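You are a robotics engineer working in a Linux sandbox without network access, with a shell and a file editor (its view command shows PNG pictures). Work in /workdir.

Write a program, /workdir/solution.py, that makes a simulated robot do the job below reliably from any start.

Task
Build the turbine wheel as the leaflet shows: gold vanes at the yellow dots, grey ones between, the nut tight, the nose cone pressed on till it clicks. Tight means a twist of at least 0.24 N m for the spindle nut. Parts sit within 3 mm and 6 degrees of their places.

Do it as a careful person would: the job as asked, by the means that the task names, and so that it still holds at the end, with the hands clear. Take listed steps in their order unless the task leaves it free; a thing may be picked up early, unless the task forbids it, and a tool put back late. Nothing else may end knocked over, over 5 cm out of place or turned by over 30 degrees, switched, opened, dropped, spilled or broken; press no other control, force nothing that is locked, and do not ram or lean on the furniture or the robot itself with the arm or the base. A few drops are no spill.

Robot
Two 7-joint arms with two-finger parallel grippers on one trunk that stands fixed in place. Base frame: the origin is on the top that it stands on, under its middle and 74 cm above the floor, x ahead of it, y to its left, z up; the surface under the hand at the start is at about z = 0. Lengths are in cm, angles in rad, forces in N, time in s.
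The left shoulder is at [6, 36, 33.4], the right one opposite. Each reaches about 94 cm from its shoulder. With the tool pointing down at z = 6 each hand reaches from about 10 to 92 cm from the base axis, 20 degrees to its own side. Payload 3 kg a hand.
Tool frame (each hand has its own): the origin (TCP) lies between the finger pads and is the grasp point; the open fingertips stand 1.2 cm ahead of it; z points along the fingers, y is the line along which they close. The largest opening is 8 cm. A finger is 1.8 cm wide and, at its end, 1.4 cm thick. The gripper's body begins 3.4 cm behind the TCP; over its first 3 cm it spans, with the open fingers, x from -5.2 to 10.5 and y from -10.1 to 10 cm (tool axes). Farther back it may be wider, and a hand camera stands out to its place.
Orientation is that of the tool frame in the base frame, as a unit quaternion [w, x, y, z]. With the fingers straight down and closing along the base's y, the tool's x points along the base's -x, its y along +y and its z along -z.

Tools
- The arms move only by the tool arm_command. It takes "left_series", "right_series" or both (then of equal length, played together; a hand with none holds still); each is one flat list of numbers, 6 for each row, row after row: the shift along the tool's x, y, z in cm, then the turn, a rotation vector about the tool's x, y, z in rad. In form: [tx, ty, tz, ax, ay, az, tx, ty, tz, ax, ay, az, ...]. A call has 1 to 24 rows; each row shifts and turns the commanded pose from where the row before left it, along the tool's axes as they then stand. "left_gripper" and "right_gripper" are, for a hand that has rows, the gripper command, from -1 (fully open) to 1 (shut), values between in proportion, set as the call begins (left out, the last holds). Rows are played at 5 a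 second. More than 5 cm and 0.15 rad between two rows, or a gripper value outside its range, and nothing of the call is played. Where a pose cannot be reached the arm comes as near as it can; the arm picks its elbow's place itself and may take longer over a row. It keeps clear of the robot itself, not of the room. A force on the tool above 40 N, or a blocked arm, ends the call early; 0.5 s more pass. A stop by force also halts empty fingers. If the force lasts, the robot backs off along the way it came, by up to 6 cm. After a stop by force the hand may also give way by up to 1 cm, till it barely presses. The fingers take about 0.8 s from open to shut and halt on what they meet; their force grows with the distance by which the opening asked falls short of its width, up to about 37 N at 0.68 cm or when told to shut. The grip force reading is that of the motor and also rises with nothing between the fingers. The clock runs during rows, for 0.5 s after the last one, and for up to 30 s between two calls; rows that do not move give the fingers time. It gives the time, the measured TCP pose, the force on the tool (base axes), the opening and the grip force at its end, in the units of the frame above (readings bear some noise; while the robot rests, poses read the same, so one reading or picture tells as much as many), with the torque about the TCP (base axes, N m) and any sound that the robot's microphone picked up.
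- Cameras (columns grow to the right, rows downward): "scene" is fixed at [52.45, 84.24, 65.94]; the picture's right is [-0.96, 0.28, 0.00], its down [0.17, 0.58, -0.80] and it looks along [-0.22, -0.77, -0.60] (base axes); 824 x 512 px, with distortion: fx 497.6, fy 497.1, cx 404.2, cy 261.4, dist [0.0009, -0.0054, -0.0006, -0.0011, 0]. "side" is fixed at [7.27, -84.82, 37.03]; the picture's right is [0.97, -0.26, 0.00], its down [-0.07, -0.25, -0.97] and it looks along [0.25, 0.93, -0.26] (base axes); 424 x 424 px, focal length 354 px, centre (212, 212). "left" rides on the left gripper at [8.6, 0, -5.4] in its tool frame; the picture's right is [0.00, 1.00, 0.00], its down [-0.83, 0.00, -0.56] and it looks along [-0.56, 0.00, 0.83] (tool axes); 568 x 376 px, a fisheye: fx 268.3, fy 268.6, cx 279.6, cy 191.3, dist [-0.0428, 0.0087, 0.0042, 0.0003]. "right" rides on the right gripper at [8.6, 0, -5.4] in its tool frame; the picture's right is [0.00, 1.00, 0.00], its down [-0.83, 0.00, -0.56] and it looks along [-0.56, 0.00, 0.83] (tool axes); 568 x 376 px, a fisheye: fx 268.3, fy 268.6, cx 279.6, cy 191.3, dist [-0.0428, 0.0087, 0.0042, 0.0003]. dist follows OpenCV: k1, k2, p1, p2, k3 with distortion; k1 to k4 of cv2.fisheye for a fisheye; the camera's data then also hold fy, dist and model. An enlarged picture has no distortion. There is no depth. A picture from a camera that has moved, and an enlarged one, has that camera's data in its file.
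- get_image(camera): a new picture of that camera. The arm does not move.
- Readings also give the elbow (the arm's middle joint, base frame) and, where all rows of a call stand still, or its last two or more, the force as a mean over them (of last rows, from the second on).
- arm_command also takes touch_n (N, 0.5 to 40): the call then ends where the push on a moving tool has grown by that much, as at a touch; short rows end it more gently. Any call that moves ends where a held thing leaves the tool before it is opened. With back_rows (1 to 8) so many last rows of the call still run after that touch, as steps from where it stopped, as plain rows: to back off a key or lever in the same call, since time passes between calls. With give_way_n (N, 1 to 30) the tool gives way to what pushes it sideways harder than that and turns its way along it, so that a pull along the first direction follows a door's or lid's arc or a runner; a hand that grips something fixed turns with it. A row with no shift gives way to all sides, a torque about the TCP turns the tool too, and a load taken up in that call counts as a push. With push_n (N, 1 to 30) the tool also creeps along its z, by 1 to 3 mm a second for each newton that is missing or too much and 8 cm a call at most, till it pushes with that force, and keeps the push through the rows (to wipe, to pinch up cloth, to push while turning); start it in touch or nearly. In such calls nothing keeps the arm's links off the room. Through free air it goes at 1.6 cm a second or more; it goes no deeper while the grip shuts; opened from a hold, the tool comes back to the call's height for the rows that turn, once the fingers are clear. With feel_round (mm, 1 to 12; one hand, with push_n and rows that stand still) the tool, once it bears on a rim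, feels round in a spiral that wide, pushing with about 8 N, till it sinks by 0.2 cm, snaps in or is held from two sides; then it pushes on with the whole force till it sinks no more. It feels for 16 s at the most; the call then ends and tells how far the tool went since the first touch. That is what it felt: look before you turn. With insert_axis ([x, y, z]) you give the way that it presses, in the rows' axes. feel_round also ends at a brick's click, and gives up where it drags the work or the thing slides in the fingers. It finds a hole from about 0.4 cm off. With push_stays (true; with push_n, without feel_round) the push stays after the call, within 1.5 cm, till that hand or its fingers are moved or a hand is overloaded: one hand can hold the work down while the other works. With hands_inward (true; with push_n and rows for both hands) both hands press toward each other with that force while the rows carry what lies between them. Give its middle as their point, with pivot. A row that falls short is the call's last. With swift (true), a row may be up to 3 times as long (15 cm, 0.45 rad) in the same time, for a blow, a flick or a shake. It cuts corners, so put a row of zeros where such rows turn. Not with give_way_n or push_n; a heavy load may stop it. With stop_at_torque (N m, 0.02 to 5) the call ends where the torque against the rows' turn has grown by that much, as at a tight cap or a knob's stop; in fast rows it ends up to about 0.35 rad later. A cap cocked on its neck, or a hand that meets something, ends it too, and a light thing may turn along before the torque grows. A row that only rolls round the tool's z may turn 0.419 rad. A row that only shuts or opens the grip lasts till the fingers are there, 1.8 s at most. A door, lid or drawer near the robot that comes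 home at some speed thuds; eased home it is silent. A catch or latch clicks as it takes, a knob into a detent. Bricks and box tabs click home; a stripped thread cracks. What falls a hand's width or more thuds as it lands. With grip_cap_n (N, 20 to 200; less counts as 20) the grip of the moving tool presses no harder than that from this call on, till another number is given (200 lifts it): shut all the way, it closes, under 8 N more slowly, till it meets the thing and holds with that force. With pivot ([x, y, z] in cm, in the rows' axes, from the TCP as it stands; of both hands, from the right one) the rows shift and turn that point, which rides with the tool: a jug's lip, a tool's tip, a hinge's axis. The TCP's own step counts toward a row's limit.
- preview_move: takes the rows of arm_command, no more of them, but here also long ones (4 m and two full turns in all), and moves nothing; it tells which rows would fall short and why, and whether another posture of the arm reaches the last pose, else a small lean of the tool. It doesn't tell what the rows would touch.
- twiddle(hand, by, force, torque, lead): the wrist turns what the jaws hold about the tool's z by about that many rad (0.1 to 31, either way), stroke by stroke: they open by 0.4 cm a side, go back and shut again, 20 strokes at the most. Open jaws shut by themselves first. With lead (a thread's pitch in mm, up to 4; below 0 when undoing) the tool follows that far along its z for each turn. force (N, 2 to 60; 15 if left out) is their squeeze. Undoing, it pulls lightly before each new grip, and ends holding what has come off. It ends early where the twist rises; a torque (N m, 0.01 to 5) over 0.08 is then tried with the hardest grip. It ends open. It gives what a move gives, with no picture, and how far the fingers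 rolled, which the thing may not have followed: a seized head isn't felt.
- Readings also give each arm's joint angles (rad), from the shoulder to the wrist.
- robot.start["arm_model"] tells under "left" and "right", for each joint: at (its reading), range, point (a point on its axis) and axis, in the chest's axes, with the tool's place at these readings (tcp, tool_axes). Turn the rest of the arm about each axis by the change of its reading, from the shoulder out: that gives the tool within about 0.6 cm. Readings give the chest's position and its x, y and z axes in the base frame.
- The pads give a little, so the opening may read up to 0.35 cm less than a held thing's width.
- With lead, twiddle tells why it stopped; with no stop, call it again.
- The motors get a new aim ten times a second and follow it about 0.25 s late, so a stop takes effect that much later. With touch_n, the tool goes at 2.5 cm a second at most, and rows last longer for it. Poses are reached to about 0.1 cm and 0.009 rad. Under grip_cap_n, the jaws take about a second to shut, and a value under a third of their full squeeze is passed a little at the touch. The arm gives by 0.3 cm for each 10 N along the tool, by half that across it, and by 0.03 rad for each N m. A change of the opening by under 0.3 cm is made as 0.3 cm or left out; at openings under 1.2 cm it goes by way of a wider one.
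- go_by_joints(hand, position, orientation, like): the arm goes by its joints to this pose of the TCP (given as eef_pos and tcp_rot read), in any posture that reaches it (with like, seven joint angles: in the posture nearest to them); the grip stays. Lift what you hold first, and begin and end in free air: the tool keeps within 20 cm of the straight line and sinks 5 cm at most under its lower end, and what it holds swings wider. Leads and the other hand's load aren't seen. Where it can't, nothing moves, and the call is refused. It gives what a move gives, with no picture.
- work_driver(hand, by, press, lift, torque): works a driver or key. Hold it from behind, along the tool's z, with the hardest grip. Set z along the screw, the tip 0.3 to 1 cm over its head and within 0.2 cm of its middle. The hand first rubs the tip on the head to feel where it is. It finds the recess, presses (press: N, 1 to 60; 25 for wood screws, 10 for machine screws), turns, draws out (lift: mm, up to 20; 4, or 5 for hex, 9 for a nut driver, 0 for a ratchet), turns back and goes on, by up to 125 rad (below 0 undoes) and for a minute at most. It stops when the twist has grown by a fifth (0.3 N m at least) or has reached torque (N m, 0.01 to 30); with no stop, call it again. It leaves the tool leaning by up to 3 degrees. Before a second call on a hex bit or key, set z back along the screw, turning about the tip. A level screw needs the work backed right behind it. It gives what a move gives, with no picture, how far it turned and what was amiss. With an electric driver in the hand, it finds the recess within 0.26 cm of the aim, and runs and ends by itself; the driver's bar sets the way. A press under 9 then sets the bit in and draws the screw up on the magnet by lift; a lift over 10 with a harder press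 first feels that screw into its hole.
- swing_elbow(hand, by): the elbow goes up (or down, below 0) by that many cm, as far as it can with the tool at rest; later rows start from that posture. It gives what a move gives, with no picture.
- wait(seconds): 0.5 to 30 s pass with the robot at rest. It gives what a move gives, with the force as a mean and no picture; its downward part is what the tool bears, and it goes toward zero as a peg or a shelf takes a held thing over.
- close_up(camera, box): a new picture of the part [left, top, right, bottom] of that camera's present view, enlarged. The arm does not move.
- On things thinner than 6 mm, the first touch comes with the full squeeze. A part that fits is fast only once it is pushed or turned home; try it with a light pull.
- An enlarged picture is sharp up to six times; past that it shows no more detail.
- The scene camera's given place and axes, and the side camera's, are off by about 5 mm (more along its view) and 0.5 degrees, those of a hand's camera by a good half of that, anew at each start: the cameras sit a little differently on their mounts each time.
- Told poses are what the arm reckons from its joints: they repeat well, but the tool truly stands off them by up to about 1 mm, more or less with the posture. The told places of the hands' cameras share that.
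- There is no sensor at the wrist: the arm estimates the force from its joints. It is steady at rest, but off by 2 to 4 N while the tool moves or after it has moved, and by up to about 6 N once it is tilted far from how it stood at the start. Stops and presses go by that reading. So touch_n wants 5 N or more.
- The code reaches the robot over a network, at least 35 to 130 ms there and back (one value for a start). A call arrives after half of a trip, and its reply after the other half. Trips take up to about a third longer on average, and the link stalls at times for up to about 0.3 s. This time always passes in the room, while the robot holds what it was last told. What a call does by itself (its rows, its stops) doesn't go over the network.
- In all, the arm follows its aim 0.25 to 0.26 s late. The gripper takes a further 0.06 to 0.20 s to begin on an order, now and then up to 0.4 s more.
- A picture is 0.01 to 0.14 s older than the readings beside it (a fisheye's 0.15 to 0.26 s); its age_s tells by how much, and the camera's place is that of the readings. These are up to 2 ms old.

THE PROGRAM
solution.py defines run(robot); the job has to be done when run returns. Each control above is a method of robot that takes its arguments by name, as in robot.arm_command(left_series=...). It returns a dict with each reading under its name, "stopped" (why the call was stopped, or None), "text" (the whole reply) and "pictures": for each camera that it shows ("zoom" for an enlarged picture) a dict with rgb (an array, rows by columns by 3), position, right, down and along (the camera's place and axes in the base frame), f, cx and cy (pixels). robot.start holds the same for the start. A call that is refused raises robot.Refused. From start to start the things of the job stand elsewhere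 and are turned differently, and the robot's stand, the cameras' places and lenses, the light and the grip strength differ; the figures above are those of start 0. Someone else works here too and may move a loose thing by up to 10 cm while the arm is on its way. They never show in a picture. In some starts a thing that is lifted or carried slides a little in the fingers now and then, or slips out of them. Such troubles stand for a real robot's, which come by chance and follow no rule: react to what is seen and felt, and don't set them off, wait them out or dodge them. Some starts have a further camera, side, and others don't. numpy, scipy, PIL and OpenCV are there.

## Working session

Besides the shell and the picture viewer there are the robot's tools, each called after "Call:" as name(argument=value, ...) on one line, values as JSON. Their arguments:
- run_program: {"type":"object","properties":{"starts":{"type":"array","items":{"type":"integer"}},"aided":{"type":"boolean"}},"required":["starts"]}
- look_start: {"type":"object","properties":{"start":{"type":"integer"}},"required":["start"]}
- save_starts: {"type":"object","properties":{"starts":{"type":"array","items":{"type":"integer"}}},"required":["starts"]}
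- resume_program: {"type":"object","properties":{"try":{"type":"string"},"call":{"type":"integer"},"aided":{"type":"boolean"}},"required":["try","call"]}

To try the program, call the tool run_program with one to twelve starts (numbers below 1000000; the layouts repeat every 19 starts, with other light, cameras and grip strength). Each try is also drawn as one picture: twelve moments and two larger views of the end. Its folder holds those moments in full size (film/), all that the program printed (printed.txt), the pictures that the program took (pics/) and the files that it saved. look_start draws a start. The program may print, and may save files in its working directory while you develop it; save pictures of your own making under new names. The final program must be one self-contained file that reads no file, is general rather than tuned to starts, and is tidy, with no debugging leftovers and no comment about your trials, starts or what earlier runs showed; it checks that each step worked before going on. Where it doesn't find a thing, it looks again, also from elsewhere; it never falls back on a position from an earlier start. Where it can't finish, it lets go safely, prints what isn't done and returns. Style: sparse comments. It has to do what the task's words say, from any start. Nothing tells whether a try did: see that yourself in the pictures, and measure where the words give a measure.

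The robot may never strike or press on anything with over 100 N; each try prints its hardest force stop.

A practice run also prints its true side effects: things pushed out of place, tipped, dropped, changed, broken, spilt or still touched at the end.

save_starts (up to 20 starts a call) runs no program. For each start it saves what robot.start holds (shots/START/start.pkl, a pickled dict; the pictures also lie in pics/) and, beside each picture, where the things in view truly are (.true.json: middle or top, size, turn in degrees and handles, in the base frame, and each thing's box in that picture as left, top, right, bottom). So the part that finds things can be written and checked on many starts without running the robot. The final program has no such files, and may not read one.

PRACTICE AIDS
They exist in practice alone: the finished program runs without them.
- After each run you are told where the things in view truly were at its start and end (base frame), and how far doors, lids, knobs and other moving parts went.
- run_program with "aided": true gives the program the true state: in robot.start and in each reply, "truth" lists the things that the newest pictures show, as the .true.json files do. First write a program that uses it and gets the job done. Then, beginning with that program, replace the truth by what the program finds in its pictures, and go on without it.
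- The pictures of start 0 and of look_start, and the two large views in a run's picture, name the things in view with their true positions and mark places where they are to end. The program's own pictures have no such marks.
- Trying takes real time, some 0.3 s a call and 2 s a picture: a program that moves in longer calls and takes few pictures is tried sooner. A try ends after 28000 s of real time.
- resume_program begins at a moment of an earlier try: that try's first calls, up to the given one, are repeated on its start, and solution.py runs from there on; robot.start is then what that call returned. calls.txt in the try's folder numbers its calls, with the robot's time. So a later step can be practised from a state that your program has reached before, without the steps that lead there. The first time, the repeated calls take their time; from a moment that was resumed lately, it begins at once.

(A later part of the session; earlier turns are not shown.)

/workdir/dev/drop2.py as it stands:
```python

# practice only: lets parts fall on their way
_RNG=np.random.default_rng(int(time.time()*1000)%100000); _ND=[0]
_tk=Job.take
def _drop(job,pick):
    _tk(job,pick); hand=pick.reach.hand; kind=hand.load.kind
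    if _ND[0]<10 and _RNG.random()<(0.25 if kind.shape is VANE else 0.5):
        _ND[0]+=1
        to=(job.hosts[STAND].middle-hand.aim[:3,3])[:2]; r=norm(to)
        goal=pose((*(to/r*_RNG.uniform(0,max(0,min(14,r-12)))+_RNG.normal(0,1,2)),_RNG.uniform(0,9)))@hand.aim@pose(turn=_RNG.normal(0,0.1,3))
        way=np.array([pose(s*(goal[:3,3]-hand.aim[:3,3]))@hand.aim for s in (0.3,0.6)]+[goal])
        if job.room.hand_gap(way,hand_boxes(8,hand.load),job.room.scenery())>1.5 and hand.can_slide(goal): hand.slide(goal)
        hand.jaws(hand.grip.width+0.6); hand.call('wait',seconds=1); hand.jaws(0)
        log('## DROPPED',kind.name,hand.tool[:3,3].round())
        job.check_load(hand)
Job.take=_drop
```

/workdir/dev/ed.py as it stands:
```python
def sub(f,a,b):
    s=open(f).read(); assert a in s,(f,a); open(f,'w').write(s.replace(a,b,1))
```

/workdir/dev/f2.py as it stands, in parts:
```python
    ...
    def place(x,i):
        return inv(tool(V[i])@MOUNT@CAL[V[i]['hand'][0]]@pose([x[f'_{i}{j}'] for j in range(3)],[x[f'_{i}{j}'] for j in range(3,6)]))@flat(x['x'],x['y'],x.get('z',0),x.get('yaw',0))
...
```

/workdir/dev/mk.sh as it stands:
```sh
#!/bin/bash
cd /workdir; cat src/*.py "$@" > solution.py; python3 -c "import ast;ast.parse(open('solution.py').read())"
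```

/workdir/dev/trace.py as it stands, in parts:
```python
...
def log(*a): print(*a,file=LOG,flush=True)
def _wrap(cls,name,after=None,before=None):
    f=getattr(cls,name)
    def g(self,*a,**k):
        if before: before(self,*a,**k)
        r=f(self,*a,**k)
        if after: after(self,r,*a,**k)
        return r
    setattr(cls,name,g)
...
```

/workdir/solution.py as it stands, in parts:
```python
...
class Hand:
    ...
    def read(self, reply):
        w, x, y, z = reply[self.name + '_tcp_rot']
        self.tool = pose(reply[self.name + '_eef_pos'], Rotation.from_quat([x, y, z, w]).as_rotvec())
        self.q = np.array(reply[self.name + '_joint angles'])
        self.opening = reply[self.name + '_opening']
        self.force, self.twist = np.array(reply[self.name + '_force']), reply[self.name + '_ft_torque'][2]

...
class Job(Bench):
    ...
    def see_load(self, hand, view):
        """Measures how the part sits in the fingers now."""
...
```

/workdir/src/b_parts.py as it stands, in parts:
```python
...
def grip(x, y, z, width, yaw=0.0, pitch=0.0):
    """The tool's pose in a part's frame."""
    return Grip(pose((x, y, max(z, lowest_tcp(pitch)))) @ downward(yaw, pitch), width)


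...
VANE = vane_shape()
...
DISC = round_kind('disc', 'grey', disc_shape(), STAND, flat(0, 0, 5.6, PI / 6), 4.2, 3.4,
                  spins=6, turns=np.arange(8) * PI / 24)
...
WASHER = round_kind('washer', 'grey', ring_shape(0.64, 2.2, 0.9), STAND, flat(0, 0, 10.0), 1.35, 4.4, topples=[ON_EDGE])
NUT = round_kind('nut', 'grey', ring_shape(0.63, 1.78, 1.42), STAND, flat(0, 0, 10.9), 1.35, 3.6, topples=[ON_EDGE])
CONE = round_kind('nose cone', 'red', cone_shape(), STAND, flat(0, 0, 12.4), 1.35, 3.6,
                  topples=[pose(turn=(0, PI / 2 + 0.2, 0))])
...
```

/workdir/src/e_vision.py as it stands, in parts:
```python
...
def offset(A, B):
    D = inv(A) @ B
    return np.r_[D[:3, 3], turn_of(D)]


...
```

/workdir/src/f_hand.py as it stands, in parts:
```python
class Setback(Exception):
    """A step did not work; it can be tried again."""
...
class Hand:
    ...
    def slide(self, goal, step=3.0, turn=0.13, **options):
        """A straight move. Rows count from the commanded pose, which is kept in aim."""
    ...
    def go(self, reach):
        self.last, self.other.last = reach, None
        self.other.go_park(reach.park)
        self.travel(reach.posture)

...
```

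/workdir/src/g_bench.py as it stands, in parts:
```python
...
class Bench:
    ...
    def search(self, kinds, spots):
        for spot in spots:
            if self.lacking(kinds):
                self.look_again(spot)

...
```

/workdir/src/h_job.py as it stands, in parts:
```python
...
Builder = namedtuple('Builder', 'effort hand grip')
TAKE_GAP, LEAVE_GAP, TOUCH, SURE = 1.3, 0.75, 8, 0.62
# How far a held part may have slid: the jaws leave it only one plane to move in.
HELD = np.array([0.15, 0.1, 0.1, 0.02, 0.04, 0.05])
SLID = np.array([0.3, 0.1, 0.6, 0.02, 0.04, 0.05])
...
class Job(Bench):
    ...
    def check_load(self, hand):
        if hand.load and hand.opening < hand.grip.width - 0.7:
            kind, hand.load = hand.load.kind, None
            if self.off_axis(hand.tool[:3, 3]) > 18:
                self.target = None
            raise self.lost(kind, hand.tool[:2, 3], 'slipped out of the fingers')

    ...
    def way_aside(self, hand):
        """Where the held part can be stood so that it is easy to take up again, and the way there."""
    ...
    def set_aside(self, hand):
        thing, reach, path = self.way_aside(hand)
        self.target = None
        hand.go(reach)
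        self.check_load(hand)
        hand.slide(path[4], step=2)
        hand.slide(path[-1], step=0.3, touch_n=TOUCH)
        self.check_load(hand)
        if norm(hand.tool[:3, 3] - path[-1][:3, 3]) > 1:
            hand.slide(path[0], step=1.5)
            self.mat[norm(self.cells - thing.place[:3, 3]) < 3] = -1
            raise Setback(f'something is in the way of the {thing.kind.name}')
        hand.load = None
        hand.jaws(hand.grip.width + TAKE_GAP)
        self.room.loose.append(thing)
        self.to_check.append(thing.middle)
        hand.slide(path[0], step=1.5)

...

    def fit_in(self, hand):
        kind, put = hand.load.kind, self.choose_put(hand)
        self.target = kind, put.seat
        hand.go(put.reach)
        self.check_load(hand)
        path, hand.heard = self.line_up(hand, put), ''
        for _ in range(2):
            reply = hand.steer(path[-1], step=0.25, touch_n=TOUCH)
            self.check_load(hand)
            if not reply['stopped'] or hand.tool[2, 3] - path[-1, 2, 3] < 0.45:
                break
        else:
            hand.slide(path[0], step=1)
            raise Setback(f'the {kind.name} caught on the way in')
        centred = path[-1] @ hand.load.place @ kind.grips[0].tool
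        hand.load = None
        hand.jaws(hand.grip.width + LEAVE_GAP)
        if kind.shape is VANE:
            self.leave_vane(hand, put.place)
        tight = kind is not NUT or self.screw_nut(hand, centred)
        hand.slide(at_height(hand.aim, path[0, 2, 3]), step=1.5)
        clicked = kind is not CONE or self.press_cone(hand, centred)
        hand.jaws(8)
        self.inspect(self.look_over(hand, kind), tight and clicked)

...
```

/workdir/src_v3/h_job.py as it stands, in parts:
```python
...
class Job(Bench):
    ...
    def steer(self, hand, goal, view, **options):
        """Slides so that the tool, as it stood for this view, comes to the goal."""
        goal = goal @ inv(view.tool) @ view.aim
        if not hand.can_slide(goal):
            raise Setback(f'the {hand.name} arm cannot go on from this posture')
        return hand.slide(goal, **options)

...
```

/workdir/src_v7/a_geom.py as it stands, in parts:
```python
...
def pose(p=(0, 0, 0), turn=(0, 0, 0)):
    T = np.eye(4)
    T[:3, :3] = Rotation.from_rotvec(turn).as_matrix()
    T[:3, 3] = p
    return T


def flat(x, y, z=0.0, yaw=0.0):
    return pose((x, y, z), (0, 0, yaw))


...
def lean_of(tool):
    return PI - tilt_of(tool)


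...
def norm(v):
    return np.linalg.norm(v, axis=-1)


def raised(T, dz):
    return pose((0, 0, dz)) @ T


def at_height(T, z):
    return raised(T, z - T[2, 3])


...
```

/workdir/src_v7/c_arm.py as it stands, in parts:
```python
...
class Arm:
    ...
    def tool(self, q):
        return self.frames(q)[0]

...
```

Call:
resume_program(try="053_start108", call=624)

```text
start 108: the program ran to its end; ended at 940 s after 20 calls; force stops 0; side effects: none; picture: runs/054_start108/film.png
truly, at the start (base frame, cm): brass sleeve middle [39.7, 12.7, 0.8], turned -29.0 degrees; turbine disc middle [52.7, 37.5, 2.1], turned 115.0 degrees; gold turbine vane middle [10.9, 17.9, 1.1], turned 115.0 degrees; grey turbine vane middle [24.9, 15.9, 1.1], turned 112.0 degrees; gold turbine vane middle [25.0, 27.5, 1.1], turned 76.0 degrees; grey turbine vane middle [36.6, 23.3, 1.1], turned 80.0 degrees; gold turbine vane middle [31.9, 31.5, 1.1], turned 111.0 degrees; grey turbine vane middle [19.8, 34.6, 1.1], turned 92.0 degrees; gold turbine vane middle [15.0, -3.9, 1.1], turned -179.0 degrees; grey turbine vane middle [22.3, -11.0, 1.1], turned -55.0 degrees; gold turbine vane middle [39.3, -7.7, 1.1], turned -127.0 degrees; grey turbine vane middle [24.8, -24.7, 1.1], turned -87.0 degrees; gold turbine vane middle [14.4, -15.8, 1.1], turned 179.0 degrees; grey turbine vane middle [30.9, -19.3, 1.1], turned -112.0 degrees; cover plate middle [44.7, -32.6, 1.0], turned -98.0 degrees; thick washer middle [21.7, 2.4, 0.5], turned 38.0 degrees
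truly, at the end (base frame, cm): brass sleeve middle [32.5, 5.0, 4.8], turned -29.0 degrees; turbine disc middle [32.5, 5.0, 7.7], turned 29.0 degrees; gold turbine vane middle [46.9, -58.4, 1.1], turned 178.0 degrees; grey turbine vane middle [23.6, 19.6, 1.1], turned 112.0 degrees; gold turbine vane middle [38.4, 1.4, 6.9], turned -31.0 degrees; grey turbine vane middle [36.1, 10.9, 6.8], turned 59.0 degrees; gold turbine vane middle [32.4, -1.9, 6.9], turned -91.0 degrees; grey turbine vane middle [19.8, 34.6, 1.1], turned 92.0 degrees; gold turbine vane middle [38.5, 8.3, 6.8], turned 29.0 degrees; grey turbine vane middle [39.4, 4.8, 6.8], turned -1.0 degrees; gold turbine vane middle [26.5, 1.7, 6.9], turned -151.0 degrees; grey turbine vane middle [29.0, -0.9, 6.9], turned -121.0 degrees; gold turbine vane middle [32.6, 11.9, 6.9], turned 89.0 degrees; grey turbine vane middle [35.8, -1.0, 6.9], turned -61.0 degrees; cover plate middle [44.7, -32.6, 1.0], turned -98.0 degrees; thick washer middle [36.0, -42.1, 0.5], turned -112.0 degrees
right lean 0.01 q [ 0.52  0.19 -0.04  2.81  0.03  0.15  0.98] [ 38.29 -19.36   5.38] F [ 0.8 -0.1  0.3] o 0.0 None
touch [ 38.32 -19.31   1.35] F [ 1.9 -0.7  0.1] o 0.0 None
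rest [ 38.31 -19.32   1.36] F [ 1.9 -0.7  0.1] o 0.0 None
up [ 38.28 -19.34   3.83] F [1.3 0.4 0.8] o 0.0 None
1.7 [ 38.29 -19.33   3.64] F [ 0.9 -0.6  0.5] o 0.0 None
1.9 [ 38.31 -19.33   3.44] F [ 1.6 -0.1  0.2] o 0.0 None
2.1 [ 38.3  -19.34   3.22] F [ 2.2 -0.3 -1.5] o 0.0 None
2.3 [ 38.27 -19.35   3.01] F [ 3.2 -0.1 -0.9] o 0.0 None
2.5 [ 38.29 -19.33   2.82] F [ 1.8  0.9 -0.6] o 0.0 None
2.7 [ 38.3  -19.35   2.61] F [ 2.4 -0.4 -0.6] o 0.0 None
2.9 [ 38.28 -19.35   2.42] F [ 1.3  0.  -0.5] o 0.0 None
3.1 [ 38.3  -19.33   2.25] F [ 2.5 -0.2 -0.3] o 0.0 None
3.3 [ 38.3  -19.34   2.05] F [ 2.7 -0.6 -0.6] o 0.0 None
3.5 [ 38.29 -19.32   1.85] F [ 3.6 -1.4 -0.4] o 0.0 None
3.7 [ 38.3  -19.34   1.63] F [ 2.8 -1.8 -1.2] o 0.0 None
3.9 [ 38.3  -19.33   1.44] F [ 1.1 -2.1 -0.6] o 0.0 None
4.1 [ 38.31 -19.34   1.27] F [ 0.6  0.1 -0.2] o 0.0 None
```

Call:
resume_program(try="053_start121", call=862)

```text
start 121: the program ran to its end; ended at 1404 s after 18 calls; force stops 0; side effects: tw nose is still touched; picture: runs/055_start121/film.png
truly, at the start (base frame, cm): brass sleeve middle [8.5, 11.2, 0.8], turned 64.0 degrees; turbine disc middle [46.8, 32.9, 2.1], turned 13.0 degrees; gold turbine vane middle [11.6, 18.8, 1.1], turned 96.0 degrees; grey turbine vane middle [16.1, 12.7, 1.1], turned 89.0 degrees; gold turbine vane middle [19.6, 26.8, 1.1], turned 74.0 degrees; grey turbine vane middle [23.7, 12.9, 1.1], turned 60.0 degrees; gold turbine vane middle [30.8, 24.0, 1.1], turned 74.0 degrees; grey turbine vane middle [3.4, 22.9, 1.1], turned 132.0 degrees; gold turbine vane middle [21.9, -11.0, 1.1], turned -76.0 degrees; grey turbine vane middle [10.6, -15.1, 1.1], turned -73.0 degrees; gold turbine vane middle [39.5, -16.4, 1.1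], turned -71.0 degrees; grey turbine vane middle [21.1, -24.9, 1.1], turned -89.0 degrees; gold turbine vane middle [4.3, -13.0, 1.1], turned -71.0 degrees; grey turbine vane middle [32.1, -13.6, 1.1], turned -55.0 degrees; cover plate middle [12.1, -1.2, 1.0], turned 170.0 degrees; thick washer middle [23.6, -42.2, 0.5], turned 122.0 degrees
truly, at the end (base frame, cm): turbine disc middle [27.5, 0.0, 7.6], turned 30.0 degrees; gold turbine vane middle [21.6, 3.4, 6.9], turned 150.0 degrees; grey turbine vane middle [30.9, 5.9, 6.9], turned 60.0 degrees; gold turbine vane middle [21.6, -3.5, 6.9], turned -150.0 degrees; grey turbine vane middle [34.3, 0.0, 6.9], turned 0.0 degrees; gold turbine vane middle [33.4, 3.4, 6.9], turned 30.0 degrees; grey turbine vane middle [32.1, -26.1, 1.1], turned 149.0 degrees; gold turbine vane middle [27.5, -6.8, 6.9], turned -90.0 degrees; grey turbine vane middle [24.1, -5.9, 6.9], turned -120.0 degrees; gold turbine vane middle [33.4, -3.4, 6.9], turned -30.0 degrees; grey turbine vane middle [20.7, -0.1, 6.9], turned -180.0 degrees; gold turbine vane middle [27.5, 6.8, 6.9], turned 90.0 degrees; grey turbine vane middle [30.9, -6.0, 6.9], turned -60.0 degrees; cover plate middle [27.5, 0.0, 9.0], turned 170.0 degrees; thick washer middle [27.5, 0.0, 10.4], turned 120.0 degrees; spindle nut middle [27.5, 0.0, 11.6], turned 152.0 degrees
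right lean 0.01 q [ 1.04 -0.1  -0.    2.66  0.01  0.57 -3.15] [27.43  0.1  17.55] F [-0.8 -0.1 -1.1] o 3.54 None
touch [27.47  0.12 14.75] F [-0.4 -0.6  0.1] o 3.54 stopped in row 14 (right hand): the force on the tool changed by as much as was asked; the commanded pose now lies on the row's line, as far along as the tool got
rest [27.47  0.12 14.75] F [-0.4 -0.9 -0.1] o 3.54 None
up [27.46  0.13 16.02] F [-0.3  0.3 -1.8] o 3.54 None
1.7 [27.47  0.13 15.9 ] F [-0.1  0.1 -0.8] o 3.54 None
1.9 [27.48  0.12 15.63] F [-0.4 -0.3 -0.9] o 3.54 None
2.1 [27.46  0.13 15.46] F [-1.5  0.  -0.2] o 3.54 None
2.3 [27.5   0.13 15.27] F [-0.2  1.  -0.9] o 3.54 None
2.5 [27.48  0.16 15.02] F [ 0.   1.4 -0.3] o 3.54 None
2.7 [27.47  0.15 14.86] F [ 0.   1.  -0.3] o 3.54 None
2.9 [27.5   0.15 14.75] F [-1.  -0.8  2.8] o 3.54 None
3.1 [27.5   0.14 14.74] F [-2.4 -2.6  8.2] o 3.54 None
3.3 [27.5   0.13 14.73] F [-2.7 -3.3 10.7] o 3.54 None
3.5 [27.52  0.1  14.56] F [-1.8 -4.8 11.8] o 3.54 None
3.7 [27.51  0.04 14.17] F [-1.5 -7.4 10.1] o 3.54 None
```

```bash
cd /workdir; cp dev/clean_v7.py solution.py; grep -h "caught\|in the way" runs/04[0-9]_*/printed.txt runs/03[5-9]_*/printed.txt | sort | uniq -c; ls -d runs/04[0-9]_* runs/03[5-9]_* | wc -l; cat > /tmp/reg3.py <<'E'
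import sys,glob,pickle,re
def load(d):
    g={}
    for f in sorted(glob.glob(f'/workdir/{d}/*.py')): exec(compile(open(f).read(),f,'exec'),g)
    return g
import numpy as np,cv2,time,collections
np.set_printoptions(precision=3,suppress=True,linewidth=190,legacy='1.25')
G=[load('src_v6'),load('src')]
class H: pass
def view(g,d):
    h=H(); h.mount=d['mount']; h.mat_tint=d['tint']; h.tool=d['tool']; h.opening=d['opening']; R=d['tool'][:3,:3]@g['MOUNT'][:3,:3]
    return g['View'](dict(rgb=cv2.imdecode(d['jpg'],1),f=d['f'],cx=d['centre'][0],cy=d['centre'][1],right=R[:,0],down=R[:,1],along=R[:,2]),h)
R=collections.defaultdict(list)
for run in sorted(glob.glob('/workdir/runs/046_*')+glob.glob('/workdir/runs/042_*')):
    D=pickle.load(open(run+'/views.pkl','rb'))
    for d in D:
        if not d['load'] or not d['fits'] or 'vane' in d['load'][0] or d['fits'][0][1]!=d['load'][0]: continue
        out=[]
        for g in G:
            K={x.name:x for x in (g['STAND'],)+g['ORDER']}; k=K[d['load'][0]]; v=view(g,d)
            v.hand.load=g['Thing'](k,d['load'][1].copy()); g['Job'].see_load(None,v.hand,v)
            out.append(g['offset'](d['load'][1],v.hand.load.place))
        R[k.name].append(out)
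for k,r in R.items():
    r=np.array(r); print(k,len(r),'max diff',abs(r[:,0]-r[:,1]).max(0),'mean',r[:,1].mean(0),'sd',r[:,1].std(0))
E
python3 /tmp/reg3.py
```

```text
      1 Trying again: something is in the way of the gold vane.
      1 Trying again: something is in the way of the grey vane.
      8 Trying again: the nose cone caught on the way in.
      2 Trying again: the nut caught on the way in.
      4 Trying again: the washer caught on the way in.
67
sleeve 19 max diff [0.003 0.001 0.002 0.    0.    0.   ] mean [-0.014  0.004  0.026 -0.001  0.002  0.   ] sd [0.04  0.017 0.032 0.002 0.009 0.   ]
disc 19 max diff [0. 0. 0. 0. 0. 0.] mean [ 0.008  0.004  0.019 -0.    -0.001 -0.   ] sd [0.029 0.013 0.012 0.001 0.004 0.002]
cover plate 15 max diff [0.001 0.    0.001 0.    0.001 0.001] mean [ 0.012 -0.003  0.041 -0.001  0.003  0.   ] sd [0.033 0.014 0.016 0.001 0.002 0.   ]
washer 16 max diff [0.007 0.001 0.009 0.002 0.005 0.   ] mean [-0.044  0.    -0.002  0.001 -0.    -0.   ] sd [0.032 0.011 0.02  0.004 0.007 0.   ]
nut 16 max diff [0.001 0.    0.    0.    0.    0.   ] mean [-0.005  0.002  0.018 -0.002 -0.003  0.   ] sd [0.03  0.012 0.029 0.002 0.007 0.   ]
nose cone 20 max diff [0.002 0.    0.001 0.    0.001 0.001] mean [-0.044  0.002 -0.038 -0.001 -0.011 -0.   ] sd [0.03  0.008 0.089 0.003 0.007 0.   ]
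```

```bash
cd /workdir; python3 - <<'E'
import sys; sys.path.insert(0,'dev')
from ed import sub
J='src/h_job.py'
sub(J,"""        thing, reach, path = self.way_aside(hand)
        self.target = None
        hand.go(reach)
        self.check_load(hand)
        hand.slide(path[4], step=2)
        hand.slide(path[-1], step=0.3, touch_n=TOUCH)
        self.check_load(hand)
        if norm(hand.tool[:3, 3] - path[-1][:3, 3]) > 1:
            hand.slide(path[0], step=1.5)
            self.mat[norm(self.cells - thing.place[:3, 3]) < 3] = -1
            raise Setback(f'something is in the way of the {thing.kind.name}')
""","""        \"\"\"Stands the held part on the mat. One that touches down too soon in two places has slid in the fingers.\"\"\"
        for again in (False, True):
            thing, reach, path = self.way_aside(hand)
            self.target = None
            hand.go(reach)
            self.check_load(hand)
            hand.slide(path[4], step=2)
            touched = hand.slide(path[-1], step=0.3, touch_n=TOUCH)['stopped']
            self.check_load(hand)
            if norm(hand.tool[:3, 3] - path[-1][:3, 3]) < 1 or again and touched:
                break
            hand.slide(path[0], step=1.5)
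            self.mat[norm(self.cells - thing.place[:3, 3]) < 3] = -1
        else:
            raise Setback(f'the {thing.kind.name} does not get down to the table')
""")
sub(J,"""    def fit_in(self, hand):
""","""    def lower(self, hand, path):
        \"\"\"Lets the part down its way in; where it catches, a hair to each side. Gives the way's end.\"\"\"
        for i, aside in enumerate(PROBES):
            end = path[-1] @ flat(*aside)
            if i > 1:
                hand.slide(at_height(end, hand.tool[2, 3] + 0.3), step=0.3)
            reply = hand.steer(end, step=0.25, touch_n=TOUCH)
            self.check_load(hand)
            if not reply['stopped'] or hand.tool[2, 3] - end[2, 3] < 0.45:
                return end
        hand.slide(path[0], step=1)
        raise Setback(f'the {hand.load.kind.name} caught on the way in')

    def fit_in(self, hand):
""")
sub(J,"""        for _ in range(2):
            reply = hand.steer(path[-1], step=0.25, touch_n=TOUCH)
            self.check_load(hand)
            if not reply['stopped'] or hand.tool[2, 3] - path[-1, 2, 3] < 0.45:
                break
        else:
            hand.slide(path[0], step=1)
            raise Setback(f'the {kind.name} caught on the way in')
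        centred = path[-1] @ hand.load.place @ kind.grips[0].tool
""","""        centred = self.lower(hand, path) @ hand.load.place @ kind.grips[0].tool
""")
sub(J,"""TAKE_GAP, LEAVE_GAP, TOUCH, SURE = 1.3, 0.75, 8, 0.62
""","""TAKE_GAP, LEAVE_GAP, TOUCH, SURE = 1.3, 0.75, 8, 0.62
PROBES = [(0, 0), (0, 0), (0.12, 0), (-0.12, 0), (0, 0.12), (0, -0.12)]
""")
E
python3 - <<'E'
import glob,re
# what the earlier catches looked like
for f in sorted(glob.glob('/workdir/runs/0[34]*/trace.txt')):
    L=open(f).read().splitlines()
    for i,l in enumerate(L):
        if 'caught on the way' in l:
            st=[x for x in L[max(0,i-4):i] if 'STOP' in x]
            print(f.split('/')[-2],l[15:26],[re.search(r'-> (\[.*?\] F\[.*?\])',x)[1].replace('  ',' ') for x in st[-1:]])
E
```

```text
033_start32 washer caug ['[32.46 5.05 13.65] F[ 0.9 -1. -0.8]']
033_start34 washer caug ['[32.46 25.13 13.51] F[-0.6 1.3 -0.1]']
035_start20 nose cone c ['[37.5 -0.06 14.7 ] F[ 0. -1.  0.5]']
035_start20 nose cone c ['[37.61 0.06 14.73] F[-0.1 -1.3 -0.2]']
035_start32 washer caug ['[32.47 5.09 13.5 ] F[ 1.7 -3.3 -1. ]']
035_start32 nose cone c ['[32.42 4.78 14.91] F[-0.3 0.5 1.3]']
039_start53 washer caug ['[32.52 25.23 13.85] F[ 0.4 -0.8 3.7]']
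039_start53 washer caug ['[32.53 25.11 13.85] F[ 1. -1.2 1.5]']
039_start55 nose cone c ['[37.47 0.06 14.83] F[-1.1 -0.6 -1. ]']
039_start55 nose cone c ['[37.48 0.04 14.82] F[-1.3 0.1 -0.2]']
039_start56 washer caug ['[37.54 0.09 13.68] F[-3. -1.6 -1.2]']
039_start56 nut caught  ['[37.51 -0.03 13.8 ] F[-1.6 -0.6 2. ]']
039_start56 nut caught  ['[37.52 0.03 13.98] F[-1.1 -2.9 2.4]']
039_start56 nose cone c ['[37.48 -0.17 14.74] F[ 0.  1.1 -1.4]']
046_start86 nose cone c ['[37.53 0.  15. ] F[ 0.5 1.1 -0.8]']
046_start86 nose cone c ['[37.59 0.  14.99] F[1.5 0.9 2.5]']
```

```bash
cd /workdir; cat > dev/slid.py <<'E'

# practice only: a vane that hangs lower than believed, and a wrong aim at the spindle
_R2=np.random.default_rng(int(time.time()*1000)%100003)
_tk0=Job.take
def _slid(job,pick):
    kind=pick.thing.kind
    if not any(pick.grip is g for g in kind.grips) and kind.shape is VANE and pick.thing.upright and lean_of(pick.path[-1])<0.1 and pick.grip.tool[2,3]<1.5 and _R2.random()<0.3:
        _tk0(job,pick._replace(path=[raised(T,1.25) for T in pick.path])); h=pick.reach.hand
        h.load.place=pose((0,0,-1.25))@h.load.place; log('## DROPPED no: SLID',kind.name)
    else: _tk0(job,pick)
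Job.take=_slid
_lu=Job.line_up
def _off(job,hand,put):
    path=_lu(job,hand,put)
    if hand.load.kind in (WASHER,NUT,CONE,DISC):
        a=_R2.uniform(0,7); d=flat(0.17*np.cos(a),0.17*np.sin(a)); path=d@path; hand.slide(path[0]); log('## OFF',d[:2,3])
    return path
Job.line_up=_off
_wrap(Job,'lower',lambda s,r,hand,path: log('## LOWERED',hand.load.kind.name,offset(path[-1],r)[:2]))
E
dev/mk.sh dev/trace.py dev/slid.py dev/drop2.py
```

```text
(no output)
```

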